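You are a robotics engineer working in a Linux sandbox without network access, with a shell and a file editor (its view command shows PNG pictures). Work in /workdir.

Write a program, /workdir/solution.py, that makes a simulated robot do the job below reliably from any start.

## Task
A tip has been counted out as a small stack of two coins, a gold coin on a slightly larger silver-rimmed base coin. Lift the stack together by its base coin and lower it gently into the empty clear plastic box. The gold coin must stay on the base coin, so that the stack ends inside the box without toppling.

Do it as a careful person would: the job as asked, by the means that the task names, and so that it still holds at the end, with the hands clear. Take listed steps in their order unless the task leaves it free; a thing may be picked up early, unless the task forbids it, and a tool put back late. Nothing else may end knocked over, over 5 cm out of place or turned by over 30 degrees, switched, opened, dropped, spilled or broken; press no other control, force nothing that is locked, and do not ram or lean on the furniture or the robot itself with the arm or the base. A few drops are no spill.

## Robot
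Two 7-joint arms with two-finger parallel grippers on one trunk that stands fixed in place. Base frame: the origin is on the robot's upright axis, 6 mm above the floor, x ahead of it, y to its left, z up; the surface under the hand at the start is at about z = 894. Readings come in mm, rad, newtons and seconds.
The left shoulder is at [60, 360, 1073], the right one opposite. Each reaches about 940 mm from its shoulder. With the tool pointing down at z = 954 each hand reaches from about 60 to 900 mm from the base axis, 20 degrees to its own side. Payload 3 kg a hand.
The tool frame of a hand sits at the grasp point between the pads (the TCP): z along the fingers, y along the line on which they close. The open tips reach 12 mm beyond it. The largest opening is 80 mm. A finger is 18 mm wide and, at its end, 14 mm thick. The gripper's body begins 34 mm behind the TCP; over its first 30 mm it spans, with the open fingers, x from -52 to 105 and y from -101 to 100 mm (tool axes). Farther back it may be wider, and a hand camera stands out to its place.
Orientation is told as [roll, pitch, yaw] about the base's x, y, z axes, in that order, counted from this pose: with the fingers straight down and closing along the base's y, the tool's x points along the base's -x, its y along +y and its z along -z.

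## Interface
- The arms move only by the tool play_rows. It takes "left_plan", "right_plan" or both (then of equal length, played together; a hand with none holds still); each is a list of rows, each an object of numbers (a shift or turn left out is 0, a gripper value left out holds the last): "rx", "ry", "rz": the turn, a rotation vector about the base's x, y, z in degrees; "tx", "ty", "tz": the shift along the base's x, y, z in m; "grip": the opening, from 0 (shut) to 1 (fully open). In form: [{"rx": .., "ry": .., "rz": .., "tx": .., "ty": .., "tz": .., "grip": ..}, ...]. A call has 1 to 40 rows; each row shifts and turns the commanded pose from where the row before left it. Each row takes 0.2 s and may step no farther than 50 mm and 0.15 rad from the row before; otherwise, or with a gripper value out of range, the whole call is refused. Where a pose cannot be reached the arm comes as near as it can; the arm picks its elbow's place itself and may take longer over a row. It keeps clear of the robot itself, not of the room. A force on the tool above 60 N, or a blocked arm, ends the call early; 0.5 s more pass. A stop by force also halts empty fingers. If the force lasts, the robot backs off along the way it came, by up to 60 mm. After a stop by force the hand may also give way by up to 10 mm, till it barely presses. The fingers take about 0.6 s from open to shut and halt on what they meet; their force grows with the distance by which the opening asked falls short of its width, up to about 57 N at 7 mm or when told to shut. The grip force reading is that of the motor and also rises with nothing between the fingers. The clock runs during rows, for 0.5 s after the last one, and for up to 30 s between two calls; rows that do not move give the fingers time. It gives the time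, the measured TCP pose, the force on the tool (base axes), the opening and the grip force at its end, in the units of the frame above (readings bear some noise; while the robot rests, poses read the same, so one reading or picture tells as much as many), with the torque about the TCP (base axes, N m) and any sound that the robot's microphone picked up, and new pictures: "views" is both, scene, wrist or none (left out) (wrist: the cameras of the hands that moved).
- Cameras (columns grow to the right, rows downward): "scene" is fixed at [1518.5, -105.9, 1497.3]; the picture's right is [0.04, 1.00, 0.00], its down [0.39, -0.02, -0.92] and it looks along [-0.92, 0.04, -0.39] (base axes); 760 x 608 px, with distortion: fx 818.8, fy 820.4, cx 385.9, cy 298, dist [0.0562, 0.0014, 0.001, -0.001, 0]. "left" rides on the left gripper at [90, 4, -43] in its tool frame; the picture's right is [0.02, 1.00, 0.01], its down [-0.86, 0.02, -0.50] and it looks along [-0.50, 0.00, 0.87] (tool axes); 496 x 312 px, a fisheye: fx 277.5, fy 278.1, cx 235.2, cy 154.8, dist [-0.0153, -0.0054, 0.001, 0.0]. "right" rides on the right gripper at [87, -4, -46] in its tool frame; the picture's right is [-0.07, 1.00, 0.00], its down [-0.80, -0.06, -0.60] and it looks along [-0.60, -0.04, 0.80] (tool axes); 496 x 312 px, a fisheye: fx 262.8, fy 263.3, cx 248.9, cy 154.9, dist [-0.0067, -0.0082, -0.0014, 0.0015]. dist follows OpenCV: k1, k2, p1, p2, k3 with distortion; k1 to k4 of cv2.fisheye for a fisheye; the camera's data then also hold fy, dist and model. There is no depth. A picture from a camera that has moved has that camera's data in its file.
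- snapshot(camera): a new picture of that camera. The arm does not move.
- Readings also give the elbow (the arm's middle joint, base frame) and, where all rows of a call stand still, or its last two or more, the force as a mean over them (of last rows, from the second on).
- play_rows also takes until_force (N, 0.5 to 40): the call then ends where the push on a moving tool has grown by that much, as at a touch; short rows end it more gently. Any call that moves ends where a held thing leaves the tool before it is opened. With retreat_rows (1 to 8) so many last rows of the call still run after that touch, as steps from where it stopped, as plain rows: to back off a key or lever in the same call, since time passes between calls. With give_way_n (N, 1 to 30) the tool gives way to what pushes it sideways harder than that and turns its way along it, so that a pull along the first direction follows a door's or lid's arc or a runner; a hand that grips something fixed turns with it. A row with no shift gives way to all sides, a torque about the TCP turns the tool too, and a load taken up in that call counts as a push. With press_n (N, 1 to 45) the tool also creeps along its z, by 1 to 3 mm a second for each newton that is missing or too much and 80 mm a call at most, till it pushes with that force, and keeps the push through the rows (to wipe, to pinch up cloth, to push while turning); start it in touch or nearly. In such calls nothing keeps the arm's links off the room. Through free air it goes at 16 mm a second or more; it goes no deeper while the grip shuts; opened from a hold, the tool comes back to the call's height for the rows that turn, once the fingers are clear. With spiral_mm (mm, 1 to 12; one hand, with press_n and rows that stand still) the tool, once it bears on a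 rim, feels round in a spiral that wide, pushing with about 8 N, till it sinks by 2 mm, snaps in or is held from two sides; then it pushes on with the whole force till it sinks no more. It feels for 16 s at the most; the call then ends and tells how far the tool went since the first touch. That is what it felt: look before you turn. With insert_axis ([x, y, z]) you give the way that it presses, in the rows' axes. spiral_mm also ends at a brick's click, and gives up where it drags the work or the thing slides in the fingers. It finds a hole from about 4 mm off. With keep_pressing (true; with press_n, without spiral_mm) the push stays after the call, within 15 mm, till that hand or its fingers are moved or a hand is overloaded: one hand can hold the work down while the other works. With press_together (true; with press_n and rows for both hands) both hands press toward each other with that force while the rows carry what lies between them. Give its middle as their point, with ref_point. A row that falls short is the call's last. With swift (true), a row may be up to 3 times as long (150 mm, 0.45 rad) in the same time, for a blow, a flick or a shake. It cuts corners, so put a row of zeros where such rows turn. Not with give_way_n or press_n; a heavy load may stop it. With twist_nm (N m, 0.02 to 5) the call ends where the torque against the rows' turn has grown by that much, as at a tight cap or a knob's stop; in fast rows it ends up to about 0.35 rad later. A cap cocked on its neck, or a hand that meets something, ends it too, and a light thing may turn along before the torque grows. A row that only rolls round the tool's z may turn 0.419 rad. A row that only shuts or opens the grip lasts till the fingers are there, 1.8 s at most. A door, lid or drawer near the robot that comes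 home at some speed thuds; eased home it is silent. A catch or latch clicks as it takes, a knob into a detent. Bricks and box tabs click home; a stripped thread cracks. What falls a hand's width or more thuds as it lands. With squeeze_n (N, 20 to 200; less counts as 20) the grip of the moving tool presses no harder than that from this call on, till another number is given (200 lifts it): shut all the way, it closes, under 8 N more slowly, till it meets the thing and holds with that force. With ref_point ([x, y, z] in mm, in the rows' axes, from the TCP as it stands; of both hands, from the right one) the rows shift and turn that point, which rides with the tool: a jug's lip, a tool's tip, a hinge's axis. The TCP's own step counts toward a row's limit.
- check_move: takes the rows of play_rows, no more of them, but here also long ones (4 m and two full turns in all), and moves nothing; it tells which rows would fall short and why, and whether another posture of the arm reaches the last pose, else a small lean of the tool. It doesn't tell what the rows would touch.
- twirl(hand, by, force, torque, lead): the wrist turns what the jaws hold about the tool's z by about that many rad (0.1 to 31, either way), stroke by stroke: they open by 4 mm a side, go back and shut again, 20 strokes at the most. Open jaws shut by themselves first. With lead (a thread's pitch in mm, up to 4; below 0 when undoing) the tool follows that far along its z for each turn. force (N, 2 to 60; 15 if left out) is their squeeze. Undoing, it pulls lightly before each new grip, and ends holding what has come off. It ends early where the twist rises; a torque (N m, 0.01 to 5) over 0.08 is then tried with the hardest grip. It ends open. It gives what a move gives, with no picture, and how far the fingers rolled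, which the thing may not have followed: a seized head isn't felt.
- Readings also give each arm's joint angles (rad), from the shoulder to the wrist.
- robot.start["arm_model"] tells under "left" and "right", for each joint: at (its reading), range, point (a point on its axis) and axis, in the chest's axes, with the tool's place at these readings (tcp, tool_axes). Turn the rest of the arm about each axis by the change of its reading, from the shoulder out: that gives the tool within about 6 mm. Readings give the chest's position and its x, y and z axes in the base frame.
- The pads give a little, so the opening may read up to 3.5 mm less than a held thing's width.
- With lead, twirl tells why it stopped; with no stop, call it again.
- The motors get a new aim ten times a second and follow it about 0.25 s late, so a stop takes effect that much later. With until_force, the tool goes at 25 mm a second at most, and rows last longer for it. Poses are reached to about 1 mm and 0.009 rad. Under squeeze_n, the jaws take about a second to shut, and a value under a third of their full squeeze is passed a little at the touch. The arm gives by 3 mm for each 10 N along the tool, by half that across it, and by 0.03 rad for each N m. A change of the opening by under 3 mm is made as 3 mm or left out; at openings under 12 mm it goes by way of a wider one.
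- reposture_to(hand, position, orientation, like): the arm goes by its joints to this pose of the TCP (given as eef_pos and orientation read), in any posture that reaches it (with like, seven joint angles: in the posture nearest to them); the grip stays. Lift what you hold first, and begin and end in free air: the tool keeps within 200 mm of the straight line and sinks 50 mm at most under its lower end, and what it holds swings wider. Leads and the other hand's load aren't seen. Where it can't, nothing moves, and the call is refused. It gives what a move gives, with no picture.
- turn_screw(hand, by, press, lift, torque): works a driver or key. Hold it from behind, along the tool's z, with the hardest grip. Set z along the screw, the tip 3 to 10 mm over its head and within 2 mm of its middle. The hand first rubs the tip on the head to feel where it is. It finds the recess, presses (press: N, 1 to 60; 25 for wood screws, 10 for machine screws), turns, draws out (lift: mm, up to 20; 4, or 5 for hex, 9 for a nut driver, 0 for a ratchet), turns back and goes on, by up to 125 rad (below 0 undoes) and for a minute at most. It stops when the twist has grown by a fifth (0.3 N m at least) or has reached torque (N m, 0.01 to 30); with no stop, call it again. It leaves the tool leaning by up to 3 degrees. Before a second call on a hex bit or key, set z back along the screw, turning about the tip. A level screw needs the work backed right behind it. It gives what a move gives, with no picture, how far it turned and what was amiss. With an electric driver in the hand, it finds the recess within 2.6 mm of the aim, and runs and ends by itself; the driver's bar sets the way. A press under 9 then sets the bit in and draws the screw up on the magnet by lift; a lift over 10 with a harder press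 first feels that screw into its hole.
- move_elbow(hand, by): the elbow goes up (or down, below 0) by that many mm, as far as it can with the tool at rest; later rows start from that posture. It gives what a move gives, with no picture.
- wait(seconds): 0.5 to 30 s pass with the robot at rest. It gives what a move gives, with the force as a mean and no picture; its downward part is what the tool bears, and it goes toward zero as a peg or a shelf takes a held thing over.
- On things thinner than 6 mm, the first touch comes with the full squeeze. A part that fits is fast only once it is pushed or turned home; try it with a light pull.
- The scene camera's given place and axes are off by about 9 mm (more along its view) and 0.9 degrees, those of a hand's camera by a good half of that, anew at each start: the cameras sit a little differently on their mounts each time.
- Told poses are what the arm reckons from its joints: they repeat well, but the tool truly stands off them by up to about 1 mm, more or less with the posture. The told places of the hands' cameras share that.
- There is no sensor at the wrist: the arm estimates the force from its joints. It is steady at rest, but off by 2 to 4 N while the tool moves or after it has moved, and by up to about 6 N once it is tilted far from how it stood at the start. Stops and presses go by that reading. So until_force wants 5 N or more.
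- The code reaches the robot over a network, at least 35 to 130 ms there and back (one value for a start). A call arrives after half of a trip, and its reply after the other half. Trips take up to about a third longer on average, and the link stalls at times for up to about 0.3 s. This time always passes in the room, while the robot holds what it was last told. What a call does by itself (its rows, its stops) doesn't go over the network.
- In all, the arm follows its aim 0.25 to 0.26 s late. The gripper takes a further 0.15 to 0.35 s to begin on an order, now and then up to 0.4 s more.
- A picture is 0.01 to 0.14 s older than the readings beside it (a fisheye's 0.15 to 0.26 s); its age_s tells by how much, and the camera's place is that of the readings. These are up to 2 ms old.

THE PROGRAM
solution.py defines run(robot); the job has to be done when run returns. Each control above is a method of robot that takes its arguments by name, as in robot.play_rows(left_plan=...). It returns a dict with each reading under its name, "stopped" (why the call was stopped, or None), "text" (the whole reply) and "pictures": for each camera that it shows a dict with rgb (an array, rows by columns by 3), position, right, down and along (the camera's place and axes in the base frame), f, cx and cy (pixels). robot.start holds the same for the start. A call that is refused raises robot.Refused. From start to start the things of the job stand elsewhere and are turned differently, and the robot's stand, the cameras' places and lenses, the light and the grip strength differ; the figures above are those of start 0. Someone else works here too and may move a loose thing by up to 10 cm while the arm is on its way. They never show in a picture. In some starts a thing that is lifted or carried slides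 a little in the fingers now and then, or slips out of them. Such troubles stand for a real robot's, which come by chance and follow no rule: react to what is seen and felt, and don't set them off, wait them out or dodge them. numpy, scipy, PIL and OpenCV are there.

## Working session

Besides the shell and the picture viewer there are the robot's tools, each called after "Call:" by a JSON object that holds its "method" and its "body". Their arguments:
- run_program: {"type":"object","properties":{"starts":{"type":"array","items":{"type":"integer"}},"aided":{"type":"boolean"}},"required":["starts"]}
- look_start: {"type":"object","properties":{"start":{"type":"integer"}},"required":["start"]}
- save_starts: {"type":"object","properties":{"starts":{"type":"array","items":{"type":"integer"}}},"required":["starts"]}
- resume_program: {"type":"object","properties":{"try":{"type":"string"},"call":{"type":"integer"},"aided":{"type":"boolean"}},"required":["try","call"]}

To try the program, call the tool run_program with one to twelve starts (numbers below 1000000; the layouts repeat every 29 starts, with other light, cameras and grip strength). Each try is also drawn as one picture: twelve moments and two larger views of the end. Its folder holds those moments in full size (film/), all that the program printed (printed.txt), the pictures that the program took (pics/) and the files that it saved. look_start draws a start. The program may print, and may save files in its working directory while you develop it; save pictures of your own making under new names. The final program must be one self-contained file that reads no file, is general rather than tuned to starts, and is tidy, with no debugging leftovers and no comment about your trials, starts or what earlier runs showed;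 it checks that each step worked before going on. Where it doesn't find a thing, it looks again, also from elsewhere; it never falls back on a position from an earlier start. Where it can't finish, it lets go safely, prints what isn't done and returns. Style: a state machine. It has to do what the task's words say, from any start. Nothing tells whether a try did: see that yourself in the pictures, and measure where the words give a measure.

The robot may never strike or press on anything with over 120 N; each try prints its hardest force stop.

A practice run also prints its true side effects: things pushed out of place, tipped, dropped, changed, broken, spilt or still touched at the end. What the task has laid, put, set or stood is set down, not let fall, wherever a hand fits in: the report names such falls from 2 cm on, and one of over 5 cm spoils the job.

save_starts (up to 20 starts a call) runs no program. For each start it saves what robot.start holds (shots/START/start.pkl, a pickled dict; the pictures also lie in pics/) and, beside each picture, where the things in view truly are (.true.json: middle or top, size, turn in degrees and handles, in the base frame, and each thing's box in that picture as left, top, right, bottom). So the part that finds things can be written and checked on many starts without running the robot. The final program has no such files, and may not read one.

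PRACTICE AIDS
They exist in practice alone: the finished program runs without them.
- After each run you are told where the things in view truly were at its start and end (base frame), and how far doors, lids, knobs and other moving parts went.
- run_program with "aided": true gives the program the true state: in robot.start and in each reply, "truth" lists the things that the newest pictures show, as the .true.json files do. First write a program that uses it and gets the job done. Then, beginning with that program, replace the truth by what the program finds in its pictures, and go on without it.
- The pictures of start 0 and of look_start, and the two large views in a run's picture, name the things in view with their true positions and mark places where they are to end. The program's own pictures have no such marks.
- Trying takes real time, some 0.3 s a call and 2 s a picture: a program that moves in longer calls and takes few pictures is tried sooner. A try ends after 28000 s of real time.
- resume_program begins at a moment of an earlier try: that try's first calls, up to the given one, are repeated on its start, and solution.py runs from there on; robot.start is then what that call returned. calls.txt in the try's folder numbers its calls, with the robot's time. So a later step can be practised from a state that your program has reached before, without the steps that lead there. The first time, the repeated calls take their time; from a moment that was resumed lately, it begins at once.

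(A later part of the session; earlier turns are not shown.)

```bash
cd /workdir && cat src/g_job.py
```

```text
# ------------------------------------------------------------ the state machine

class State(Enum):
    SURVEY = auto()
    DECIDE = auto()
    FIND_GOLD = auto()
    FIND_BOX = auto()
    APPROACH = auto()
    GRIP = auto()
    LIFT = auto()
    CARRY = auto()
    HOVER = auto()
    LOWER = auto()
    RELEASE = auto()
    FINISH = auto()
    # for when something has slipped or been moved
    AFTER_SLIP = auto()
    AFTER_BLOCK = auto()
    GLANCE_FOR_BASE = auto()
    FIND_BASE = auto()
    RESTACK = auto()
    PUT_BACK = auto()
    HAND_OVER = auto()
    MAKE_ROOM = auto()
    RETURN_BOX = auto()
    GIVE_UP = auto()
    END = auto()


class Job:
    """Each state is the method of its name, which returns the next state."""

    MAX_VISITS = 20
    SEARCH_SPOTS = [np.array([x, y], float) for x in (680, 540) for y in (0, 220, -220)]
    # The hand's turns and heights for a close look at a coin.
    COIN_LOOKS = ((0.7, 190), (-0.7, 135), (0.8, 135), (0.0, 135), (1.3, 150), (-1.3, 150),
                  (0.35, 170), (-0.35, 170), (1.8, 135), (-1.8, 135), (2.3, 150), (-2.3, 150))

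    def __init__(self, robot):
        self.robot = robot
        self.hands = [Hand(robot, side) for side in SHOULDERS]
        self.hand = None
        self.counter = ROUGH_COUNTER_Z
        self.views = deque(maxlen=10)       # the latest views from above
        self.gold = self.base = self.box = self.last_box = None
        self.coin_hints, self.box_hints = [], []
        self.aim = None                     # where the fingers go down next
        self.pick_up = None                 # the hand's place and turn at its last grip
        self.tried_yaws = []                # since the last grip that found a coin
        self.apart = False                  # the gold coin is not on the base coin
        self.base_last_seen = None
        self.shaken = False                 # the coins may lie off each other's centre
        self.cross_yaw = None               # the turn for the second of two centring grips
        self.box_confirmed = self.box_rechecked = False
        self.box_slid = np.zeros(2)         # how far the hand has moved the box
        self.problem = None

    def run(self):
        state, visits = State.SURVEY, Counter()
        while state is not State.END and visits[State.GIVE_UP] < 3:
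            if visits[state] >= self.MAX_VISITS and state is not State.DECIDE:
                state = self.fail(f"the step {state.name} came up too often")
            visits[state] += 1
            try:
                state = getattr(self, state.name.lower())()
            except Slipped:
                state = State.GIVE_UP if self.problem else State.AFTER_SLIP
            except (Blocked, self.robot.Refused):
                state = State.GIVE_UP if self.problem else State.AFTER_BLOCK
        if self.problem:
            print(f"Not done: the coins are not seen stacked in the box; {self.problem}.")
        else:
            print("Done: the coins lie stacked in the box.")

    # The plain way

    def survey(self):
        """Guess from the first pictures where things are, and take the hand that reaches them."""
        pictures = self.robot.start["pictures"]
        self.views.extend(View(pictures[hand.side], hand.mount) for hand in self.hands)
        views = [*self.views, View(pictures["scene"])]
        ahead, half = np.array([600.0, 0.0]), 330
        discs = [[(disc.xy, disc.roundness ** 4)
                  for disc in find_discs(view, ahead, half, self.counter + STACK_TOP)]
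                 for view in views]
        boxes = [[(box.xy, box.score ** 3)
                  for box in find_boxes(view, ahead, half, self.counter, free_height=True)]
                 for view in views]
        self.coin_hints, self.box_hints = self.best_agreed(discs), self.best_agreed(boxes)
        self.take_hand(self.best_hand(self.coin_hints + self.box_hints or [ahead]))
        return State.DECIDE

    def decide(self):
        """Choose the next step by what the hand holds and what is known."""
        load = self.hand.load
        if load is Load.NOTHING and not self.gold:
            return State.FIND_GOLD
        if self.apart and not self.base:
            return State.GLANCE_FOR_BASE if load is Load.GOLD else State.FIND_BASE
        if not self.box:
            return State.FIND_BOX
        if load is Load.NOTHING:
            return self.decide_pick_up()
        goal = self.base if self.apart else self.box
        if self.spare_reach(self.hand, goal.xy) < 0:
            return State.HAND_OVER
        return State.CARRY if self.box.distance(goal.xy) < 0 else State.RESTACK

    def decide_pick_up(self):
        if self.box.distance(self.gold.xy) < 0:
            return State.RETURN_BOX if length(self.box_slid) > 30 else State.FINISH
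        goal = self.base if self.apart else self.box
        for places in ([self.gold.xy, goal.xy], [self.gold.xy]):
            if self.spare_reach(self.hand, places) > 0:
                return State.MAKE_ROOM if self.hemmed_in() else State.APPROACH
            if self.spare_reach(self.best_hand(places), places) > 0:
                self.take_hand(self.best_hand(places))
                return self.look_again(self.gold.xy)
        return self.fail("they are out of reach")

    def find_gold(self):
        self.gold, self.box = self.search_coin(GOLD_RADIUS), None
        if not self.gold:
            return self.fail("the gold coin can't be found")
        if self.pick_up is None:
            self.counter = self.gold.place[2] - STACK_TOP
        offset = self.gold.base_offset()
        if offset is not None:
            self.apart = length(offset) > BASE_RADIUS
            self.base = Coin(at_height(self.gold.xy + offset, self.gold.place[2] - 1), [])
        return State.DECIDE

    def find_box(self):
        """Take for the box only what shows as one from two sides."""
        for spot in self.box_hints + self.SEARCH_SPOTS:
            first = self.look_from(spot, 200, -0.4)
            guesses = find_boxes(first, spot, 180, self.counter, free_height=True)
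            for guess in [guess for guess in guesses if shows_box(first, guess)][:2]:
                views = [self.look_from(guess.xy, 170, 0.4), first]
                options = find_boxes(views[0], guess.xy, 120, guess.foot)[:2] + [guess]
                box = max((refine_box(views, option, free_height=True) for option in options),
                          key=lambda option: option.score)
                if box.score > 0.3 and all(shows_box(view, box) for view in views):
                    self.note_box(box)
                    return State.DECIDE
        return self.fail("the box can't be found")

    def approach(self):
        """Bring the open fingers down over the gold coin, checking that it is still there."""
        hand, shift, wanted_yaw = self.hand, np.zeros(2), self.cross_yaw
        if self.base and length(self.base.xy - self.gold.xy) < 55:
            offset = self.base.xy - self.gold.xy
            if self.apart:      # keep the fingers off the base coin
                wanted_yaw = bearing(offset)
            else:               # let them push the coins into line
                shift, wanted_yaw, self.shaken = offset / 2, bearing(offset) + np.pi / 2, True
        yaw = self.yaw_beside_box(self.gold.xy, wanted_yaw)
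        self.tried_yaws.append(yaw)
        self.travel(self.gold.xy + shift, TRAVEL_HEIGHT, yaw)
        hand.open(40 + 2 * length(shift))
        for height in (TRAVEL_HEIGHT - STACK_TOP, 65, 26):
            hand.sink_to(self.gold.xy + shift, self.gold.place[2] + height)
            view = hand.look()
            disc = measure_disc(view, self.gold.xy, self.gold.place[2])
            if disc and length(disc.xy - self.gold.xy) > 6:
                return self.look_again(disc.xy)
            if disc and not disc.glare and disc.roundness > 0.8:
                self.gold = hand.locate(self.gold.sightings + [disc], disc.place[2]) or self.gold
        self.aim = self.gold.xy + shift
        return State.GRIP if disc or shows_gold(view, self.gold.place) else self.look_again(self.aim)

    def grip(self):
        """Shut the fingers with their tips on the surface; the opening tells what they hold."""
        hand = self.hand
        top = self.gold.place[2]
        due = top - GOLD_THICK - BASE_THICK + TIP
        hand.touch_down(self.aim, due, doubt=12)
        self.pick_up, error = (hand.xy, hand.z, hand.yaw), hand.z - due
        hand.shut(FIRM_GRIP)
        if hand.load is Load.STACK and not hand.calibrated:
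            hand.calibrated = bool(hand.locate(self.gold.sightings, top + error, z_spread=0.3))
            self.note_box(refine_box(self.box.views, self.box, free_height=True))
        if hand.load is not Load.NOTHING:
            as_expected = self.apart == (hand.load is Load.GOLD)
            self.apart = hand.load is Load.GOLD
            self.tried_yaws, self.cross_yaw, self.box_rechecked = [], None, False
            if self.shaken and not self.apart:
                self.shaken, self.cross_yaw = False, hand.yaw + np.pi / 2
            elif as_expected:
                return State.LIFT
        hand.open(40)
        return self.look_again(hand.xy)

    def lift(self):
        self.travel(self.hand.xy, CARRY_HEIGHT, self.hand.yaw)
        return State.DECIDE

    def carry(self):
        """Stop short of the box, so that only a load that is still whole goes over it."""
        hand = self.hand
        aim, yaw = self.way_into_box()
        share = np.mean(self.box.distance(np.linspace(hand.xy, aim)) > 30)
        if share > 0.2:
            self.travel(hand.xy + share * (aim - hand.xy), CARRY_HEIGHT, yaw)
        return State.HOVER

    def hover(self):
        """Hold the load over the box, and check that the box still stands there."""
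        self.box_confirmed = False
        self.aim, yaw = self.way_into_box()
        self.travel(self.aim, CARRY_HEIGHT, yaw, views="wrist")
        view = self.hand.look(CloseView)
        seen = refine_box([view], self.box.shifted(best_shift(view, self.box)), step=0.8)
        if length(seen.xy - self.box.xy) < 7 and seen.score > 0.15:
            self.box = refine_box((view, *self.box.views[-2:]), self.box, step=0.8, free_height=True)
            self.box_confirmed = True
        elif shows_box(view, seen):
            self.note_box(seen)
            return self.look_again()
        elif not self.box_rechecked:
            self.box, self.box_rechecked = None, True
            return self.look_again()
        if self.apart:
            self.base = self.base_in_box(view) or self.base
        self.aim, yaw = self.way_into_box()
        if abs(yaw - self.hand.yaw) > 0.06 or length(self.aim - self.hand.xy) > 4:
            self.travel(self.aim, CARRY_HEIGHT, yaw)
        return State.LOWER

    def lower(self):
        """Go down into the box until the hand's body meets the rim."""
        hand, deepest = self.hand, self.box.rim - PALM
        if self.box_confirmed:
            hand.move(self.aim, deepest + 6, hand.yaw, stride=10)
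        hand.touch_down(self.aim, deepest, doubt=3)
        return State.RELEASE

    def release(self):
        self.hand.open(30)
        self.apart = False
        return self.look_again(self.hand.xy)

    def finish(self):
        if self.apart:
            return self.fail("the gold coin lies in it, but not on the base coin")
        self.withdraw()
        return State.END

    # Recoveries

    def after_slip(self):
        """Take the coins to be apart until a look shows otherwise."""
        self.shaken = self.apart = True
        return self.look_again(self.hand.xy)

    def after_block(self):
        self.box = None
        return self.look_again()

    def glance_for_base(self):
        """Unless the base coin shows in the box, free the hand for a search."""
        hand = self.hand
        self.base = self.box and self.base_in_box(hand.look())
        if not self.base:
            return State.PUT_BACK
        self.aim = self.base.xy
        fits = np.interp(hand.yaw, YAWS, finger_gaps(self.box, self.aim)) > 2
        return State.LOWER if fits and hand.z < self.box.rim else State.DECIDE

    def find_base(self):
        """A base coin that shows nowhere may be under the gold coin after all."""
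        self.base = self.search_coin(CORE_RADIUS, not_at=self.gold.xy)
        if self.base:
            self.base_last_seen = self.base.xy
        elif self.base_last_seen is None or length(self.base_last_seen - self.gold.xy) < 20:
            self.apart = False
        else:
            return self.fail("the base coin can't be found")
        return State.DECIDE

    def restack(self):
        """Lay the gold coin back on the base coin."""
        yaw = self.yaw_beside_box(self.base.xy)
        if yaw is None:
            return State.PUT_BACK
        self.travel(self.base.xy, CARRY_HEIGHT, yaw, views="wrist")
        base = self.spot_base(self.hand.look(), self.base.xy, 15, self.base.place[2]) or self.base
        self.set_down(base.xy, base.place[2] + TIP)
        self.shaken, self.apart, self.base_last_seen = True, False, None
        return self.look_again(base.xy)

    def put_back(self):
        """Free the hand by laying its load down where it was picked up."""
        xy, z, yaw = self.pick_up
        self.travel(xy, CARRY_HEIGHT, yaw)
        self.set_down(xy, z)
        return self.look_again(xy)

    def hand_over(self):
        """Lay the load down on a bare spot that both hands reach."""
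        grid = square_grid((560, 0), 150, 5)
        bare = ndimage.distance_transform_edt(
            ~clutter(self.views, at_height(grid, self.counter)), sampling=5)
        reach = [hand.spare_reach(grid, self.counter + TRAVEL_HEIGHT) for hand in self.hands]
        from_pick_up = length(grid - self.pick_up[0])
        off_pad_edge = np.maximum(40 - from_pick_up, from_pick_up - 105)
        room = np.min([bare - 40, self.box.distance(grid) - 70, off_pad_edge, *reach], 0)
        xy = grid[np.unravel_index(room.argmax(), room.shape)]
        yaw = self.yaw_beside_box(xy)
        if room.max() < 0 or yaw is None or not self.reachable(self.box.xy):
            return self.fail("the box is out of reach")
        self.travel(xy, CARRY_HEIGHT, yaw)
        self.set_down(xy, self.counter + TIP + 3)
        return self.look_again(xy)

    def make_room(self):
        """Slide the box away from a coin that has fallen too near it for the hand."""
        box, xy = self.box, self.hemmed_in().xy
        coins = np.array([coin.xy for coin in (self.gold, self.base)
                          if coin and box.distance(coin.xy) > 0])
        kept_off = np.minimum(box.distance(coins), BASE_RADIUS + 8) - 0.5
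        turn_costs = self.turn_costs(xy)

        def cost(shift):
            way = [box.shifted(shift * share) for share in (0.1, 0.3, 0.6, 1)]
            if (any((step.distance(coins) < kept_off).any() for step in way)
                    or self.spare_reach(self.hand, way[-1].xy) < 0):
                return np.inf
            ground = clutter(self.views, at_height(way[-1].floor(), box.foot)).mean()
            best_turn = np.min(turn_costs[box_gaps(way[-1], xy) > 12], initial=np.inf)
            return best_turn + length(shift) / 30 + 60 * ground

        shift = min((distance * way for distance in (25, 45, 65, 85, 110)
                     for way in heading(np.arange(24) * np.pi / 12)), key=cost)
        if cost(shift) == np.inf:
            return self.fail("a coin lies too near the box for the hand")
        self.slide_box(shift)
        return self.look_again(self.gold.xy)

    def return_box(self):
        self.slide_box(-self.box_slid)
        return self.look_again(self.box_hints[0])

    def give_up(self):
        if self.hand.load is not Load.NOTHING:
            self.put_back()
        self.withdraw()
        return State.END

    # What is known

    def fail(self, problem):
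        self.problem = problem
        return State.GIVE_UP

    def note_box(self, box):
        self.box = self.last_box = box
        self.box_hints, self.counter = [box.xy], box.foot

    def hint_at(self, xy):
        """Make this the first place to look for a coin."""
        self.coin_hints = [xy] + [old for old in self.coin_hints if length(old - xy) > 80][:1]

    def look_again(self, xy=None):
        if xy is not None:
            self.hint_at(xy)
        self.gold = self.base = None
        return State.DECIDE

    def spare_reach(self, hand, places):
        return np.min(hand.spare_reach(np.array(places), self.counter + TRAVEL_HEIGHT))

    def best_hand(self, places):
        return max(self.hands, key=lambda hand: self.spare_reach(hand, places))

    def reachable(self, xy, slack=0):
        return self.spare_reach(self.best_hand(xy), xy) > -slack

    def best_agreed(self, finds):
        """From each view's (place, weight) pairs, a list of the place that they back the most."""
        def backing(xy):
            return sum(max((weight / (1 + (length(xy - place) / 50) ** 2) for place, weight in found),
                           default=0) for found in finds)

        places = [xy for found in finds for xy, _ in found if self.reachable(xy, slack=40)]
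        return sorted(places, key=backing)[-1:]

    def hemmed_in(self):
        """A coin so close beside the box that the hand can't get down to it, or None."""
        coins = [self.gold, self.base] if self.apart else [self.gold]
        return next((coin for coin in coins if self.box.distance(coin.xy) > 0
                     and self.yaw_beside_box(coin.xy) is None), None)

    def veiled(self, xy, yaw):
        """Whether a hand over this place, turned so, would see it through the box."""
        sight_line = xy - np.linspace(0, 50, 6)[:, None] * heading(yaw)
        distances = self.last_box.distance(sight_line) if self.last_box else [0]
        return distances[0] > 0 and min(distances[1:]) < GOLD_RADIUS

    # Looking

    def look_from(self, xy, height, yaw):
        self.travel(self.hand.within_reach(xy, self.counter + height), height, yaw, views="wrist")
        self.views.append(self.hand.look())
        return self.views[-1]

    def search_coin(self, radius, not_at=None):
        """Look from one place after another for the coin with a yellow disc of this radius."""
        hinted = [(spot, yaw) for yaw in (0.0, 0.8) for spot in self.coin_hints]
        for spot, yaw in hinted + [(spot, -0.3) for spot in self.SEARCH_SPOTS]:
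            view = self.look_from(spot, SURVEY_HEIGHT, yaw)
            discs = [disc for disc in find_discs(view, spot, 220, self.counter + STACK_TOP - 2)
                     if -3 < disc.radius - radius < 1.5 and self.reachable(disc.xy, slack=40)
                     and (not_at is None or length(disc.xy - not_at) > GOLD_RADIUS)]
            discs.sort(key=lambda disc: length(disc.xy - spot) / 400 - disc.roundness)
            for disc in discs[:2]:
                coin = self.examine(disc)
                if coin and coin.has_radius(radius):
                    self.hint_at(coin.xy)
                    return coin
        return None

    def examine(self, first):
        """Look at a disc from several sides: the coin that it is, or None."""
        hand = self.hand
        needed, half = (3, 12) if hand.calibrated else (4, 35)
        sightings, place, misses = [] if first.glare else [first], first.place, 0
        for yaw, height in sorted(self.COIN_LOOKS, key=lambda look: self.veiled(first.xy, look[0])):
            if misses > len(sightings) + 1 or not hand.can_turn(place[:2], yaw):
                continue
            discs = find_discs(self.look_from(place[:2], height, yaw), place[:2], half, place[2])
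            disc = min(discs, key=lambda disc: length(disc.place - place), default=None)
            if disc is None or disc.glare:
                misses += 1
                continue
            sightings.append(disc)
            coin = hand.locate(sightings, first.place[2])
            if coin is None or len(sightings) == needed:
                return coin
            place = coin.place
        return None

    def base_in_box(self, view):
        base = self.spot_base(view, self.box.xy, BOX_HALF, self.box.foot + BOX_WALL + BASE_THICK)
        return base if base and self.box.distance(base.xy) < 0 else None

    def spot_base(self, view, xy, half, z):
        """The base coin as one view shows it, or None."""
        for disc in find_discs(view, xy, half, z):
            coin = Coin(disc.place, [disc])
            if disc.roundness > 0.75 and coin.has_radius(CORE_RADIUS):
                self.base_last_seen = coin.xy
                self.hint_at(coin.xy)
                return coin
        return None

    # Moving

    def take_hand(self, hand):
        if self.hand:
            self.withdraw()
        self.hand = hand
        next(other for other in self.hands if other is not hand).park()

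    def travel(self, xy, height, yaw, views="none"):
        self.hand.move(xy, self.counter + height, yaw, self.counter + CARRY_HEIGHT, views=views)

    def withdraw(self):
        xy = self.hand.within_reach(self.hand.xy, self.counter + SURVEY_HEIGHT)
        self.travel(xy, SURVEY_HEIGHT, 0.0)

    def set_down(self, xy, z):
        """Lower the load until it rests, with the TCP at about z, and let go of it."""
        self.hand.touch_down(xy, z, doubt=7)
        self.hand.open(36)

    def slide_box(self, shift):
        """Take the box by the nearest of its whole walls, and slide it over the counter."""
        hand, box = self.hand, self.box
        walls = box.xy + BOX_HALF * heading(box.yaw + np.arange(1, 4) * np.pi / 2)
        wall = max(walls, key=lambda xy: self.spare_reach(hand, xy))
        yaws = wrapped(bearing(wall - box.xy) + np.array([-0.5, 0.5]) * np.pi, 2 * np.pi)
        self.travel(wall, TRAVEL_HEIGHT, min(yaws[hand.can_turn(wall, yaws)], key=abs))
        hand.open(24)
        hand.sink_to(wall, box.rim - 8)
        hand.shut(LIGHT_GRIP)
        start = hand.xy
        try:
            hand.move(start + shift, hand.z, hand.yaw, stride=6)
        finally:
            self.note_box(box.shifted(hand.xy - start))
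            self.box, self.box_slid = None, self.box_slid + hand.xy - start
            hand.open(24)

    def turn_costs(self, xy):
        """For each of YAWS, how ill it suits a hand that goes down to the counter here."""
        costs = np.abs(YAWS) + sum(weight * crowding(self.views, xy, self.counter + height)
                                   for height, weight in ((TIP + PALM, 0.5), (80, 0.1)))
        return np.where(self.hand.can_turn(xy, YAWS), costs, np.inf)

    def yaw_beside_box(self, xy, wanted_yaw=None):
        """The turn at which the hand best gets down to the counter here, or None."""
        gaps = box_gaps(self.box, xy)
        costs = self.turn_costs(xy) + np.where(gaps > 5, np.maximum(20 - gaps, 0) / 2, np.inf)
        for yaw in self.tried_yaws:
            costs += 3 * np.cos(YAWS - yaw) ** 2
        if wanted_yaw is not None:
            costs += 6 * np.abs(wrapped(YAWS - wanted_yaw, np.pi))
        return YAWS[costs.argmin()] if costs.min() < np.inf else None

    def way_into_box(self):
        """The place and turn for the fingers: at the box's middle, or over a base coin in it."""
        box, hand = self.box, self.hand
        for aim in np.linspace(self.base.xy if self.apart else box.xy, box.xy, 20):
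            gaps = np.where(hand.can_turn(aim, YAWS), finger_gaps(box, aim), -np.inf)
            if gaps.max() > 2:
                break
        costs = (np.abs(YAWS - hand.yaw) - 4 * np.minimum(gaps, 7)
                 + 0.1 * crowding(self.views, aim, box.rim - 10))
        return aim, YAWS[costs.argmin()]


def run(robot):
    Job(robot).run()
```

```bash
cd /workdir && cat lg.py && python lg.py grip,lower,release runs/024_start123 runs/024_start129 runs/024_start133 runs/024_start122 runs/024_start124
```

```text
import pickle,sys,numpy as np
np.set_printoptions(precision=1,suppress=True,linewidth=200)
def load(d): return pickle.load(open(d+'/log.pkl','rb'))
if __name__=='__main__':
  mode=sys.argv[1]
  for d in sys.argv[2:]:
    print(d); n=0; cur=''
    for k,a,r in load(d):
        if k=='state': cur=a
        if k=='call':
            n+=1; s='left' if 'left_plan' in a else 'right'
            if mode=='all' or cur in mode.split(','):
                print('   ',n,'t%.1f'%r['t'],s[0],len(a[s+'_plan']),np.array(r[s+'_eef_pos']),np.degrees(r[s+'_orientation']),r[s+'_grip_width'],r[s+'_grip_force'],r[s+'_wrist_force'][2],'pic'*('views' in a),(r['stopped'] or '')[:50],[v for kk,v in r.items() if 'sound' in kk] or '')
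        if k=='after' and a!='decide':
            print(a,n,'t%.0f'%r['t'],*[f'{q}={r[q]}' for q in('gold','base','corner') if r.get(q) is not None],'box=%s %.0fdeg %.2f'%(r['box'][0][[0,1,3]],np.degrees(r['box'][0][2]),r['box'][1]) if r['box'] and a in('find_box','hover','grip') else '','yaw %.0f w %.1f'%(np.degrees(r['yaw']),r['w']))
runs/024_start123
survey 1 t0  yaw -0 w 80.0
find_gold 5 t20 gold=[628.  135.8 910. ]  yaw 46 w 80.0
find_box 7 t27 gold=[628.  135.8 910. ] box=[586.5 -30.  901.3] 102deg 0.45 yaw 23 w 80.0
approach 15 t44 gold=[628.  135.8 911.8]  yaw 26 w 41.0
    16 t47.2 l 34 [628.1 135.6 921.4] [ 0.  -0.1 25.8] 41.0 0.0 1.3  stopped in row 16 (left hand): the force on the to 
    17 t49.0 l 23 [628.2 136.3 921.7] [ 0.  -0.1 25.8] 41.0 0.0 1.1  stopped in row 6 (left hand): the force on the too 
    18 t50.8 l 3 [628.2 136.3 921.7] [ 0.  -0.1 25.8] 23.6 50.8 0.9   
grip 18 t51 gold=[628.  135.8 911.8] box=[586.7 -29.7 905.3] 102deg 0.43 yaw 26 w 23.6
lift 19 t53 gold=[628.  135.8 911.8]  yaw 26 w 23.6
carry 20 t54 gold=[628.  135.8 911.8]  yaw 56 w 23.6
hover 21 t56 gold=[628.  135.8 911.8] box=[586.7 -29.7 905.3] 102deg 0.43 yaw 56 w 23.6
    22 t58.9 l 8 [586.2 -29.  965.5] [ 0.2  0.2 56. ] 23.6 51.3 -0.4 pic  
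    23 t61.8 l 15 [586.8 -30.6 957.1] [ 0.  -0.1 56.1] 23.6 51.2 0.7  stopped in row 12 (left hand): the force on the to 
lower 23 t62 gold=[628.  135.8 911.8]  yaw 56 w 23.6
    24 t63.4 l 5 [586.8 -30.5 957. ] [ 0.  -0.1 56.1] 30.0 0.1 0.4   
release 24 t63  yaw 56 w 30.0
find_gold 27 t72 gold=[585.5  -6.1 909.3] base=[586.5 -31.6 908.3]  yaw -40 w 30.0
find_box 29 t77 gold=[585.5  -6.1 909.3] base=[586.5 -31.6 908.3] box=[586.7 -30.7 904.3] 102deg 0.61 yaw 23 w 30.0
finish 29 t77 gold=[585.5  -6.1 909.3] base=[586.5 -31.6 908.3]  yaw 23 w 30.0
give_up 30 t79 gold=[585.5  -6.1 909.3] base=[586.5 -31.6 908.3]  yaw 0 w 30.0
runs/024_start129
survey 1 t0  yaw 0 w 80.0
find_gold 5 t19 gold=[696.8 160.3 911.6]  yaw 46 w 80.0
find_box 7 t26 gold=[696.8 160.3 911.6] box=[720.2 -23.7 905.5] 223deg 0.46 yaw 23 w 80.0
approach 15 t42 gold=[696.9 160.3 916.1]  yaw -14 w 40.0
    16 t46.2 l 34 [697.1 160.1 923.3] [  0.    0.  -14.1] 40.0 0.1 1.9  stopped in row 19 (left hand): the force on the to 
    17 t48.0 l 20 [697.2 160.1 923.3] [  0.    0.  -14.1] 40.0 0.1 2.0  stopped in row 6 (left hand): the force on the too 
    18 t49.5 l 3 [697.1 160.1 923.3] [  0.    0.  -14.1] 23.9 38.0 1.7   
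grip 18 t50 gold=[696.9 160.3 916.1] box=[721.3 -23.  907.3] 223deg 0.52 yaw -14 w 23.9
lift 19 t52 gold=[696.9 160.3 916.1]  yaw -14 w 23.9
carry 20 t53 gold=[696.9 160.3 916.1]  yaw -4 w 23.9
hover 21 t55 gold=[696.9 160.3 916.1] box=[721.3 -23.5 907.3] 223deg 0.47 yaw -4 w 23.9
    22 t57.5 l 8 [722.1 -23.2 967.4] [ 0.2  0.1 -4. ] 23.9 37.7 1.3 pic  
    23 t60.6 l 15 [721.4 -23.6 958.9] [ 0.  -0.4 -3.9] 23.9 37.8 2.4  stopped in row 13 (left hand): the force on the to 
lower 23 t61 gold=[696.9 160.3 916.1]  yaw -4 w 23.9
    24 t62.6 l 5 [720.9 -23.6 959.3] [-0.1  0.1 -4.3] 30.4 0.0 2.2   
release 24 t63  yaw -4 w 30.4
find_gold 42 t113  yaw -40 w 30.4
give_up 43 t115  yaw 0 w 30.4
runs/024_start133
survey 1 t0  yaw -0 w 80.1
find_gold 5 t20 gold=[657.6 150.4 907.9]  yaw 46 w 80.1
find_box 7 t26 gold=[657.6 150.4 907.9] box=[ 564.8 -155.8  899.3] 277deg 0.64 yaw 23 w 80.1
approach 15 t43 gold=[657.6 150.3 908.7]  yaw 0 w 40.0
    16 t48.2 l 34 [658.4 150.1 914.1] [-0.1  0.2  0.1] 40.0 0.1 2.9  stopped in row 21 (left hand): the force on the to 
    17 t50.1 l 19 [657.6 150.8 914. ] [0.  0.1 0.1] 40.0 0.1 2.0  stopped in row 7 (left hand): the force on the too 
    18 t51.7 l 3 [656.8 150.6 914.1] [0.  0.1 0.1] 23.6 39.5 2.0   
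grip 18 t52 gold=[657.6 150.3 908.7] box=[ 565.  -155.4  897.1] 277deg 0.58 yaw 0 w 23.6
lift 19 t54 gold=[657.6 150.3 908.7]  yaw 0 w 23.6
carry 20 t56 gold=[657.6 150.3 908.7]  yaw -36 w 23.6
hover 21 t58 gold=[657.6 150.3 908.7] box=[ 565.6 -155.5  896.1] 277deg 0.54 yaw -36 w 23.6
    22 t60.6 l 8 [ 565.9 -154.7  955.7] [ -0.2   0.2 -36. ] 23.6 39.6 3.7 pic  
    23 t63.5 l 15 [ 566.4 -156.   949.2] [  0.1  -0.2 -36. ] 23.6 39.5 3.1  stopped in row 12 (left hand): the force on the to 
lower 23 t64 gold=[657.6 150.3 908.7]  yaw -36 w 23.6
    24 t65.2 l 5 [ 565.5 -156.2  949.7] [  0.   -0.1 -36. ] 29.8 0.1 2.9   
release 24 t65  yaw -36 w 29.8
find_gold 28 t77 gold=[ 563.7 -155.7  906.6]  yaw 46 w 29.8
find_box 30 t83 gold=[ 563.7 -155.7  906.6] box=[ 562.3 -156.   896.5] 276deg 0.55 yaw 23 w 29.8
finish 31 t86 gold=[ 563.7 -155.7  906.6]  yaw 0 w 29.8
runs/024_start122
survey 1 t0  yaw -0 w 80.1
find_gold 5 t21 gold=[639.4  45.3 909.3]  yaw 46 w 80.1
find_box 7 t27 gold=[639.4  45.3 909.3] box=[ 583.  -132.   900.6] 201deg 0.71 yaw 23 w 80.1
approach 15 t44 gold=[639.4  45.2 909.6]  yaw 12 w 41.1
    16 t47.2 r 34 [639.2  45.6 923.3] [ 0.   0.1 12.4] 41.1 0.6 -0.4  stopped in row 13 (right hand): the force on the t 
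    17 t49.1 r 27 [639.9  44.9 923.4] [ 0.   0.1 12.4] 41.1 0.0 -0.5  stopped in row 7 (right hand): the force on the to 
    18 t51.0 r 3 [639.9  45.  923.5] [ 0.   0.1 12.4] 24.0 51.4 -0.7   
grip 18 t51 gold=[639.4  45.2 909.6] box=[ 583.1 -131.5  907. ] 201deg 0.72 yaw 12 w 24.0
lift 19 t53 gold=[639.4  45.2 909.6]  yaw 12 w 24.0
carry 20 t55 gold=[639.4  45.2 909.6]  yaw -22 w 24.0
hover 21 t57 gold=[639.4  45.2 909.6] box=[ 583.1 -131.5  907. ] 201deg 0.66 yaw -22 w 24.0
    22 t59.5 r 8 [ 583.3 -131.7  967.2] [  0.    0.  -22.3] 24.0 50.8 -0.4 pic  
    23 t62.5 r 15 [ 583.6 -131.5  958.6] [ -0.1   0.  -22.3] 24.0 50.7 -0.3  stopped in row 12 (right hand): the force on the t 
lower 23 t62 gold=[639.4  45.2 909.6]  yaw -22 w 24.0
    24 t64.1 r 5 [ 583.1 -131.7  958.6] [ -0.1   0.  -22.3] 30.3 0.1 -0.7   
release 24 t64  yaw -22 w 30.3
find_gold 27 t72 gold=[ 583.5 -131.4  912.5]  yaw -40 w 30.3
find_box 29 t77 gold=[ 583.5 -131.4  912.5] box=[ 583.2 -131.8  907.9] 200deg 0.67 yaw 23 w 30.3
finish 30 t79 gold=[ 583.5 -131.4  912.5]  yaw 0 w 30.3
runs/024_start124
survey 1 t0  yaw -0 w 80.0
find_gold 5 t21 gold=[649.7 -11.7 907.5]  yaw 46 w 80.0
find_box 7 t27 gold=[649.7 -11.7 907.5] box=[ 549.3 -183.6  897. ] 98deg 0.72 yaw 23 w 80.0
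approach 15 t44 gold=[649.7 -11.6 905.4]  yaw -0 w 40.0
    16 t46.6 r 34 [649.9 -11.2 921.2] [ 0.2 -0.1 -0.3] 40.0 0.1 1.6  stopped in row 12 (right hand): the force on the t 
    17 t48.5 r 29 [649.9 -11.7 921.3] [ 0.   0.3 -0.2] 40.0 0.1 0.8  stopped in row 7 (right hand): the force on the to 
    18 t50.1 r 3 [649.9 -11.6 921.4] [ 0.   0.2 -0.2] 24.1 32.3 1.0   
grip 18 t50 gold=[649.7 -11.6 905.4] box=[ 549.  -183.5  904.8] 98deg 0.71 yaw -0 w 24.1
lift 19 t52 gold=[649.7 -11.6 905.4]  yaw -0 w 24.1
carry 20 t54 gold=[649.7 -11.6 905.4]  yaw -36 w 24.1
hover 21 t56 gold=[649.7 -11.6 905.4] box=[ 549.  -183.5  904.8] 98deg 0.64 yaw -36 w 24.1
    22 t58.5 r 8 [ 549.1 -183.1  964.5] [  0.1   0.2 -35.8] 24.1 31.7 2.7 pic  
    23 t61.4 r 15 [ 549.6 -183.7  956.6] [  0.2  -0.3 -35.9] 24.1 31.9 1.2  stopped in row 12 (right hand): the force on the t 
lower 23 t61 gold=[649.7 -11.6 905.4]  yaw -36 w 24.1
    24 t63.5 r 5 [ 549.8 -183.5  956.9] [  0.    0.1 -35.9] 30.4 0.0 0.1   
release 24 t64  yaw -36 w 30.4
find_gold 27 t72 gold=[ 550.  -183.3  911.7]  yaw -40 w 30.4
find_box 29 t77 gold=[ 550.  -183.3  911.7] box=[ 548.6 -183.3  904.8] 98deg 0.74 yaw 23 w 30.4
finish 30 t79 gold=[ 550.  -183.3  911.7]  yaw -0 w 30.4
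```

```bash
cd /workdir && cat expbase.py exp_drop.py drops2.py; wc -l lib0.py exp_in.py; cat harness.py
```

```text
class X:
    def __init__(s,robot,side='left'):
        s.K={}; s.upd(robot.start); s.T=s.K['n']['foot_top_z'][0]
        s.a=Arm(robot,side); o=Arm(robot,'right' if side=='left' else 'left')
        o.go([380,-480 if side=='left' else 480,1250]); s.a.last=o.last
        s.upd(s.a.go([*s.C,s.T+150],-40,hold=1,views='wrist'))
    def upd(s,r):
        s.seen=set()
        for n in('two euro coin','fifty cent coin','note box','receipt pad'):
            t=truth(r,n) if r.get('truth') else None
            if t: s.K[n[0]]=t; s.seen.add(n[0])
        LOG.clear(); return r
    C=property(lambda s:np.array(s.K['t']['centre'][:2],float))
    G=property(lambda s:np.array(s.K['f' if 'f' in s.K else 't']['centre'][:2],float))
    def pick(s,p,yaw,op=36,sq=20,views='none'):
        a=s.a; z=min(s.K['t']['foot_top_z'][0],s.K['f']['foot_top_z'][0])+12
        a.go([*p,z+12],yaw,grip=op,hold=1)
        a.go([*p,z+3],yaw,hold=1)
        for _ in range(3):
            a.go([*p,z-5],yaw,step=1,until_force=5)
            if a.pos[2]<z+1.2: break
        return s.upd(a.play([{'grip':0},{'tx':0}],squeeze_n=sq,views=views))
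    def letgo(s,views='wrist'):
        s.upd(s.a.play([{'grip':.45},{'tx':0},{'tz':.012},{'tx':0}],views=views))
    def lookup(s):
        s.a.go([*s.a.pos[:2],s.T+150],grip=40)
        s.upd(s.a.go([*s.a.pos[:2],s.T+150],0,hold=1,views='wrist'))
    def restore(s,P,far=70):
        a=s.a; wrap=lambda y:(y+110)%180-110
        for _ in range(5):
            d=s.G-s.C; n=np.linalg.norm(d); ang=np.degrees(np.arctan2(d[1],d[0]))
            if max(np.linalg.norm(s.G-P),np.linalg.norm(s.C-P))>far: return False
            if s.K['f']['centre'][2]<s.K['t']['centre'][2]-1 and n<20: return False
            if n>11:
                s.pick(s.G+d/n*4,wrap(ang))
                s.upd(a.go([*a.pos[:2],s.T+32],step=10,hold=1,views='wrist'))
                q=s.C+a.pos[:2]-s.G
                a.go([*q,s.T+25],step=10,hold=1); a.go([*q,s.T+8],step=1.5,until_force=5); s.letgo()
            elif n>3:
                s.pick((s.C+s.G)/2,wrap(ang+90),36+n); s.letgo()
            else: return True
        return False
def run(robot):
    try: run2(robot)
    except robot.Refused: pass
def run2(robot):
    x=X(robot); a=x.a; T=x.T; out=[]
    D=x.C+[-125,35]
    for i in range(N):
        cond=CONDS[i%len(CONDS)]; deep,fall,mode=cond
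        if i and not x.restore(D,60): break
        th=np.radians(x.K['r']['yaw']+90)
        R=np.array([[np.cos(th),-np.sin(th)],[np.sin(th),np.cos(th)]])
        u=R@np.array([1,1])/2**.5; yaw=np.degrees(th)+45
        corner=lambda:np.array(x.K['r']['centre'][:2],float)+R@[-74,-52.5]
        if i and np.linalg.norm(x.G-x.C)>1.1: x.pick((x.C+x.G)/2,yaw-85); x.letgo()
        x.pick(x.C,yaw)
        if deep:
            a.go([*a.pos[:2],T+22],yaw); x.upd(a.go([*(corner()+7*u),T+22],yaw,step=25,hold=1,views='wrist'))
            if a.g('grip_width')>23.5:
                q=corner()+6.5*u+a.pos[:2]-x.C
                a.go([*q,T+18.5],yaw,hold=1)
                a.play([{'grip':.45},{'tx':0}])
                a.go([*(q-4.5*u),T+19],yaw); a.go([*(q-4.5*u),T+18-deep],yaw,step=2,hold=1,until_force=14)
                x.upd(a.play([{'grip':0},{'tx':0}],squeeze_n=20))
        a.go([*a.pos[:2],T+30],step=25)
        x.upd(a.go([*D,T+12+fall-deep],yaw,step=20,hold=2,views='wrist'))
        pre=dict(w=float(a.g('grip_width')),tilt=x.K['t']['tilt'],off=(x.G-x.C).tolist(),h=x.K['t']['centre'][2]-T,lean=[0],deep=x.K['t']['centre'][2]-1.1-a.pos[2]+12)
        c0=x.C
        x.upd(MODES[mode](a))
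        if not {'t','f'}<=x.seen and np.linalg.norm(x.G-x.C)>3 or max(x.K[k]['centre'][2] for k in 'tf')>T+15:
            x.lookup()
            if not {'t','f'}<=x.seen: x.upd(a.go([D[0]+60,D[1]+80,T+200],30,hold=1,views='both'))
        bad=max(x.K[k]['centre'][2] for k in 'tf')>T+15
        out.append((cond,pre,99. if bad else float(np.linalg.norm(x.G-x.C)),float(np.linalg.norm(x.C-c0))))
        pickle.dump(out,open('drops.pkl','wb'))
        if bad: break
Z={'tx':0}
MODES={'n':lambda a:a.play([{'grip':30/80},Z,Z],squeeze_n=20,views='wrist')}
N=48
CONDS=[(0,45,'n'),(5.5,39,'n'),(1.5,40,'n'),(2.5,41,'n'),(3.5,42,'n'),(0,39,'n')]
import pickle,sys,numpy as np,collections
D=collections.defaultdict(list); A=[]
for d in sys.argv[1:]:
    L=pickle.load(open(d+'/drops.pkl','rb')); print(d,len(L),end='; ')
    for c,pre,off,sh in L:
        if pre['w']>23.5 and np.hypot(*pre['off'])<2.5 and pre['h']>15: D[c].append('%.0f'%off); A.append((pre['lean'][-1],off,min(pre['tilt'],180-pre['tilt']),np.hypot(*pre['off'])))
    for c in D: D[c].append('|')
print()
for c,v in sorted(D.items()): print(c,' '.join(v))
A=np.array(A)
for k,name,bins in((0,'lean',[0,.1,.2,.35,2]),(2,'tilt',[0,.5,1.5,9]),(3,'preoff',[0,.5,1.2,3])):
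  for lo,hi in zip(bins,bins[1:]):
    m=(A[:,k]>=lo)&(A[:,k]<hi)
    if m.any(): print(name,lo,m.sum(),'median %.1f  >4: %.2f  >9: %.2f'%(np.median(A[m,1]),(A[m,1]>4).mean(),(A[m,1]>9).mean()))
  29 lib0.py
  26 exp_in.py
  55 total


# ---- development harness (not part of the final program)
import pickle, traceback, time
def _wrap(job, log):
    for st in State:
        n = st.name.lower()
        if hasattr(job, n):
            def mk(f, n):
                def g():
                    log.append(('state', n, None))
                    try: return f()
                    finally:
                        h = job.hand
                        log.append(('after', n, dict(gold=job.gold and job.gold.place.copy(), base=job.base and job.base.place.copy(), box=job.box and (job.box.pose, job.box.score), counter=job.counter, side=h and h.side, mount=h and h.mount.copy(), pos=h and h.reading('eef_pos'), yaw=h and h.yaw, w=h and h.reading('grip_width'), t=h and h.reply['t'], hints=(list(job.coin_hints), list(job.box_hints)))))
                return g
            setattr(job, n, mk(getattr(job, n), n))
class _Robot:
    def __init__(s, r, log): s.r, s.log, s.start, s.Refused = r, log, r.start, r.Refused
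    def play_rows(s, **k):
        try: r = s.r.play_rows(**k)
        except s.Refused as e: print('REFUSED', e); raise
        s.log.append(('call', k, r)); return r
def run(robot):
    log = [('start', None, robot.start)]
    job = Job(_Robot(robot, log))
    if 'inject' in globals(): inject(job, log)
    _wrap(job, log)
    try: job.run()
    finally:
        pickle.dump(log, open('log.pkl', 'wb'))
        ab = dict(survey='S', decide='', find_gold='g', find_base='e', find_box='b', lift='U', hover='H', approach='A', grip='G', carry='C', lower='L', release='R', finish='F')
        print(''.join(ab.get(n, '[%s]' % n) for k, n, _ in log if k == 'state'))
```

```bash
cd /workdir && for r in $(ls -d runs/*/drops.pkl | sed 's#runs/##; s#_start.*##' | sort -u); do echo == $r; python drops2.py $(ls -d runs/${r}_*/drops.pkl | xargs -n1 dirname) 2>&1 | tail -22 | cut -c1-260; done; cat lib0.py
```

```text
== 006
runs/006_start14 108; Traceback (most recent call last):
  File "/workdir/drops2.py", line 5, in <module>
    for c,pre,off,sh in L:
        ^^^^^^^^^^^^
ValueError: too many values to unpack (expected 4)
== 007
runs/007_start0 48; Traceback (most recent call last):
  File "/workdir/drops2.py", line 5, in <module>
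    for c,pre,off,sh in L:
        ^^^^^^^^^^^^
ValueError: too many values to unpack (expected 4)
== 008
runs/008_start14 48; Traceback (most recent call last):
  File "/workdir/drops2.py", line 5, in <module>
    for c,pre,off,sh in L:
        ^^^^^^^^^^^^
ValueError: too many values to unpack (expected 4)
== 017
runs/017_start14 60; runs/017_start25 1; runs/017_start43 31; runs/017_start72 20; 
(0, 0, 30, 20) 2 1 1 2 0 1 2 1 0 0 | | 8 6 9 3 | 31 11 1 |
(0, 1, 30, 20) 0 0 0 0 0 0 1 6 0 5 | | 4 23 1 0 | 9 0 28 |
(0, 1, 46, 200) 0 0 3 1 0 8 1 0 2 1 | | 9 1 25 1 4 | 1 1 2 |
(1, 0, 30, 20) 16 27 19 1 1 1 7 7 0 9 | 0 | 16 2 27 17 3 1 | 26 2 26 76 |
(1, 1, 30, 20) 11 4 1 18 16 2 1 2 2 1 | | 27 1 3 4 19 | 25 31 34 33 |
(1, 1, 46, 200) 25 13 21 33 6 1 21 1 27 15 | | 2 21 8 21 25 | 5 9 25 |
lean 0 95 median 2.2  >4: 0.44  >9: 0.31
lean 0.1 7 median 16.2  >4: 0.86  >9: 0.71
lean 0.2 1 median 0.0  >4: 0.00  >9: 0.00
lean 0.35 7 median 3.0  >4: 0.43  >9: 0.43
tilt 0 106 median 2.9  >4: 0.46  >9: 0.33
tilt 0.5 4 median 9.4  >4: 0.50  >9: 0.50
preoff 0 81 median 2.2  >4: 0.41  >9: 0.30
preoff 0.5 28 median 9.0  >4: 0.64  >9: 0.46
preoff 1.2 1 median 1.0  >4: 0.00  >9: 0.00
== 018
runs/018_start14 44; runs/018_start2914 38; runs/018_start2943 5; runs/018_start43 27; runs/018_start72 17; 
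(0, 39, 'n') 18 1 5 3 1 6 14 | 2 0 2 1 1 | | 2 1 5 | 1 26 |
(0, 45, 'n') 1 4 1 1 3 1 1 4 | 6 1 16 1 0 2 3 | 5 | 1 23 3 6 5 | 25 5 27 |
(1.5, 40, 'n') 11 27 27 0 1 3 1 | 6 0 1 2 0 0 | 5 | 1 3 0 2 | 10 2 1 |
(2.5, 41, 'n') 25 2 1 19 0 6 19 | 1 1 8 19 | 0 | 5 5 0 0 | 25 4 5 |
(3.5, 42, 'n') 1 1 1 1 6 16 2 | 1 1 26 8 10 1 | 99 | 3 1 3 0 | 29 26 |
(5.5, 39, 'n') 1 25 2 18 11 0 9 99 | 4 1 6 1 5 22 99 | 6 | 19 42 19 6 5 | 4 28 32 |
lean 0 125 median 3.2  >4: 0.46  >9: 0.27
tilt 0 98 median 3.0  >4: 0.44  >9: 0.27
tilt 0.5 27 median 5.0  >4: 0.56  >9: 0.30
preoff 0 76 median 3.1  >4: 0.47  >9: 0.29
preoff 0.5 42 median 3.4  >4: 0.45  >9: 0.29
preoff 1.2 7 median 3.0  >4: 0.43  >9: 0.00
import numpy as np, pickle, time
from scipy.spatial.transform import Rotation as Rot
LOG=[]
R0=np.diag([-1.,1,-1])
class Arm:
    def __init__(s,robot,side):
        s.r=robot; s.side=side; s.last=robot.start
    def g(s,k): return np.array(s.last[s.side+'_'+k])
    @property
    def pos(s): return s.g('eef_pos')
    @property
    def rot(s): return Rot.from_euler('xyz',s.g('orientation'))
    def play(s,rows,tag='',**k):
        s.last=s.r.play_rows(**{s.side+'_plan':rows},**k)
        LOG.append((tag,s.side,s.last))
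        return s.last
    def go(s,p,rot=None,grip=None,step=40,hold=0,tag='',**k):
        d=np.array(p,float)-s.pos
        if rot is None: rv=np.zeros(3)
        else:
            if np.isscalar(rot): rot=Rot.from_euler('z',rot,degrees=True)
            rv=(rot*s.rot.inv()).as_rotvec()
        n=int(max(1,np.ceil(np.linalg.norm(d)/step),np.ceil(np.linalg.norm(rv)/0.14)))
        row=dict(zip(('tx','ty','tz','rx','ry','rz'),map(float,np.r_[d/1000/n,np.degrees(rv)/n])))
        if grip is not None: row['grip']=grip/80
        return s.play([dict(row) for _ in range(n)]+[{'tx':0.}]*hold,tag=tag+' ->'+str(np.round(p,1)),**k)
def truth(rep,name):
    for t in (rep['truth']['things'] if isinstance(rep['truth'],dict) else rep['truth']):
        if t['name']==name: return t
```

```bash
cd /workdir && cat drops.py; python drops.py runs/006_start14 2>&1 | cut -c1-220; python drops.py runs/007_start0 2>&1 | cut -c1-220;  python drops.py runs/008_start14 2>&1 | cut -c1-220; tail -40 dropbody.py; cat shots/14/pics/*left*.true.json 2>/dev/null | head -c 1800
```

```text
import pickle,sys,numpy as np,collections
D=collections.defaultdict(list)
for d in sys.argv[1:]:
    L=pickle.load(open(d+'/drops.pkl','rb'))
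    for c,pre,off,sh,tf,tt in L:
        if pre[0]>23.5 and np.hypot(*pre[2])<2 and pre[3]>15: D[c].append('%.0f'%np.hypot(*off))
    for c in D: D[c].append('|')
for c,v in D.items(): print(c,' '.join(v))
(20, 30, 51) 1 1 20 3 4 1 2 0 |
(20, 80, 51) 5 4 3 2 1 1 2 1 |
(20, 30, 41) 2 2 1 0 3 26 |
(20, 30, 105) 19 17 4 2 0 6 4 2 2 |
(45, 30, 51) 2 3 4 1 4 5 4 1 |
(20, 28, 51) 1 1 4 15 2 1 1 |
(38, 0, 'y') 0 0 1 0 1 1 0 1 0 0 0 1 0 0 0 0 1 1 0 1 0 0 0 0 |
(38, 5, 'y') 0 0 1 1 0 1 1 |
(38, 5, 'x') 1 1 1 0 1 0 1 0 |
(20, 0, 'y') 0 0 0 0 3 0 0 0 |
(38, 0, 'y') 2 1 1 1 21 0 2 22 1 28 11 |
(38, 5, 'y') 1 20 3 21 |
(38, 5, 'x') 22 20 27 0 |
(20, 0, 'y') 0 1 25 |
    upd(robot.start)
    C=lambda:np.array(K['t']['centre'][:2]); G=lambda:np.array(K['f']['centre'][:2])
    T=K['n']['foot_top_z'][0]
    a=Arm(robot,'left'); o=Arm(robot,'right')
    o.go([380,-480,1250]); a.last=o.last
    upd(a.go([*C(),T+130],-50,hold=1,views='wrist'))
    def pick(p,yaw,op=36):
        z=min(K['t']['foot_top_z'][0],K['f']['foot_top_z'][0])+12
        a.go([*p,z+9],yaw,grip=op,hold=1)
        a.go([*p,z+3],yaw)
        a.go([*p,z-5],yaw,step=1.5,until_force=5)
        return upd(a.play([{'grip':0}],squeeze_n=20))
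    def letgo():
        upd(a.play([{'grip':.4},{'tx':0},{'tz':.01}]))
    out=[]
    wrap=lambda y:(y+110)%180-110
    for i in range(N):
        h,tilt,ax=conds[i%len(conds)]
        pick(C(),20)
        z0=a.pos[2]
        P=np.array(K['r']['centre'][:2])
        a.go([*a.pos[:2],T+26],step=10)
        upd(a.go([*P,T+18+h],Rot.from_euler(ax+'z',[tilt,20],degrees=True),step=15,hold=1))
        pre=(float(a.g('grip_width')),K['t']['tilt'],(G()-C()).tolist(),K['t']['centre'][2]-T,float(a.pos[2]-z0))
        upd(a.play([{'grip':30/80}]+[{'tx':0}]*1,views='wrist'))
        d=G()-C()
        out.append(((h,tilt,ax),pre,d.tolist(),(C()-P).tolist(),K['f']['tilt'],K['t']['tilt']))
        pickle.dump(out,open('drops.pkl','wb'))
        for _ in range(4):
            d=G()-C(); n=np.linalg.norm(d); ang=np.degrees(np.arctan2(d[1],d[0]))
            if n>11:
                pick(G()+d/n*4,wrap(ang))
                upd(a.go([*a.pos[:2],T+30],step=10,views='wrist'))
                q=C()+a.pos[:2]-G()
                a.go([*q,T+25],step=10,hold=1); a.go([*q,T+8],step=1.5,until_force=5); letgo()
            elif n>3:
                pick((C()+G())/2,wrap(ang+90),36+n); letgo()
            else: break
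        else: return
        pick(C(),-70); letgo()
{"time_s": 0.0, "things": [{"name": "two euro coin", "centre": [692.0, 72.0, 913.0], "size": [26.0, 26.0, 2.0], "yaw": -93.0, "tilt": 0, "foot_top_z": [912.0, 915.0]}, {"name": "note box", "centre": [653.0, -225.0, 950.0], "size": [92.0, 92.0, 88.0], "yaw": 142.0, "tilt": 0, "foot_top_z": [906.0, 994.0], "box": [30, 71, 111, 170]}, {"name": "fifty cent coin", "centre": [692.0, 72.0, 916.0], "size": [24.0, 24.0, 2.0], "yaw": -93.0, "tilt": 0, "foot_top_z": [915.0, 917.0], "box": [238, 125, 252, 139]}, {"name": "receipt pad", "centre": [692.0, 72.0, 909.0], "size": [105.0, 148.0, 6.0], "yaw": -93.0, "tilt": 0, "foot_top_z": [906.0, 912.0], "box": [213, 85, 283, 168]}, {"name": "player card", "centre": [789.0, -80.0, 954.0], "size": [54.0, 1.0, 86.0], "yaw": -93.0, "tilt": 2, "foot_top_z": [911.0, 997.0], "box": [137, 180, 177, 210]}, {"name": "player card", "centre": [825.0, -82.0, 954.0], "size": [54.0, 1.0, 86.0], "yaw": -93.0, "tilt": 2, "foot_top_z": [911.0, 997.0], "box": [141, 195, 179, 223]}, {"name": "ok key", "centre": [853.0, 38.0, 940.0], "handles": [[853.0, 38.0, 942.0]], "moves": "slides", "axis": [0.0, 0.0, -1.0], "now": -0.0, "shut_open": [0.0, 2.0], "box": [216, 207, 236, 216]}, {"name": "pay out key", "centre": [855.0, 90.0, 940.0], "handles": [[855.0, 90.0, 942.0]], "moves": "slides", "axis": [0.0, 0.0, -1.0], "now": -0.0, "shut_open": [0.0, 2.0], "box": [243, 207, 263, 218]}]}
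```

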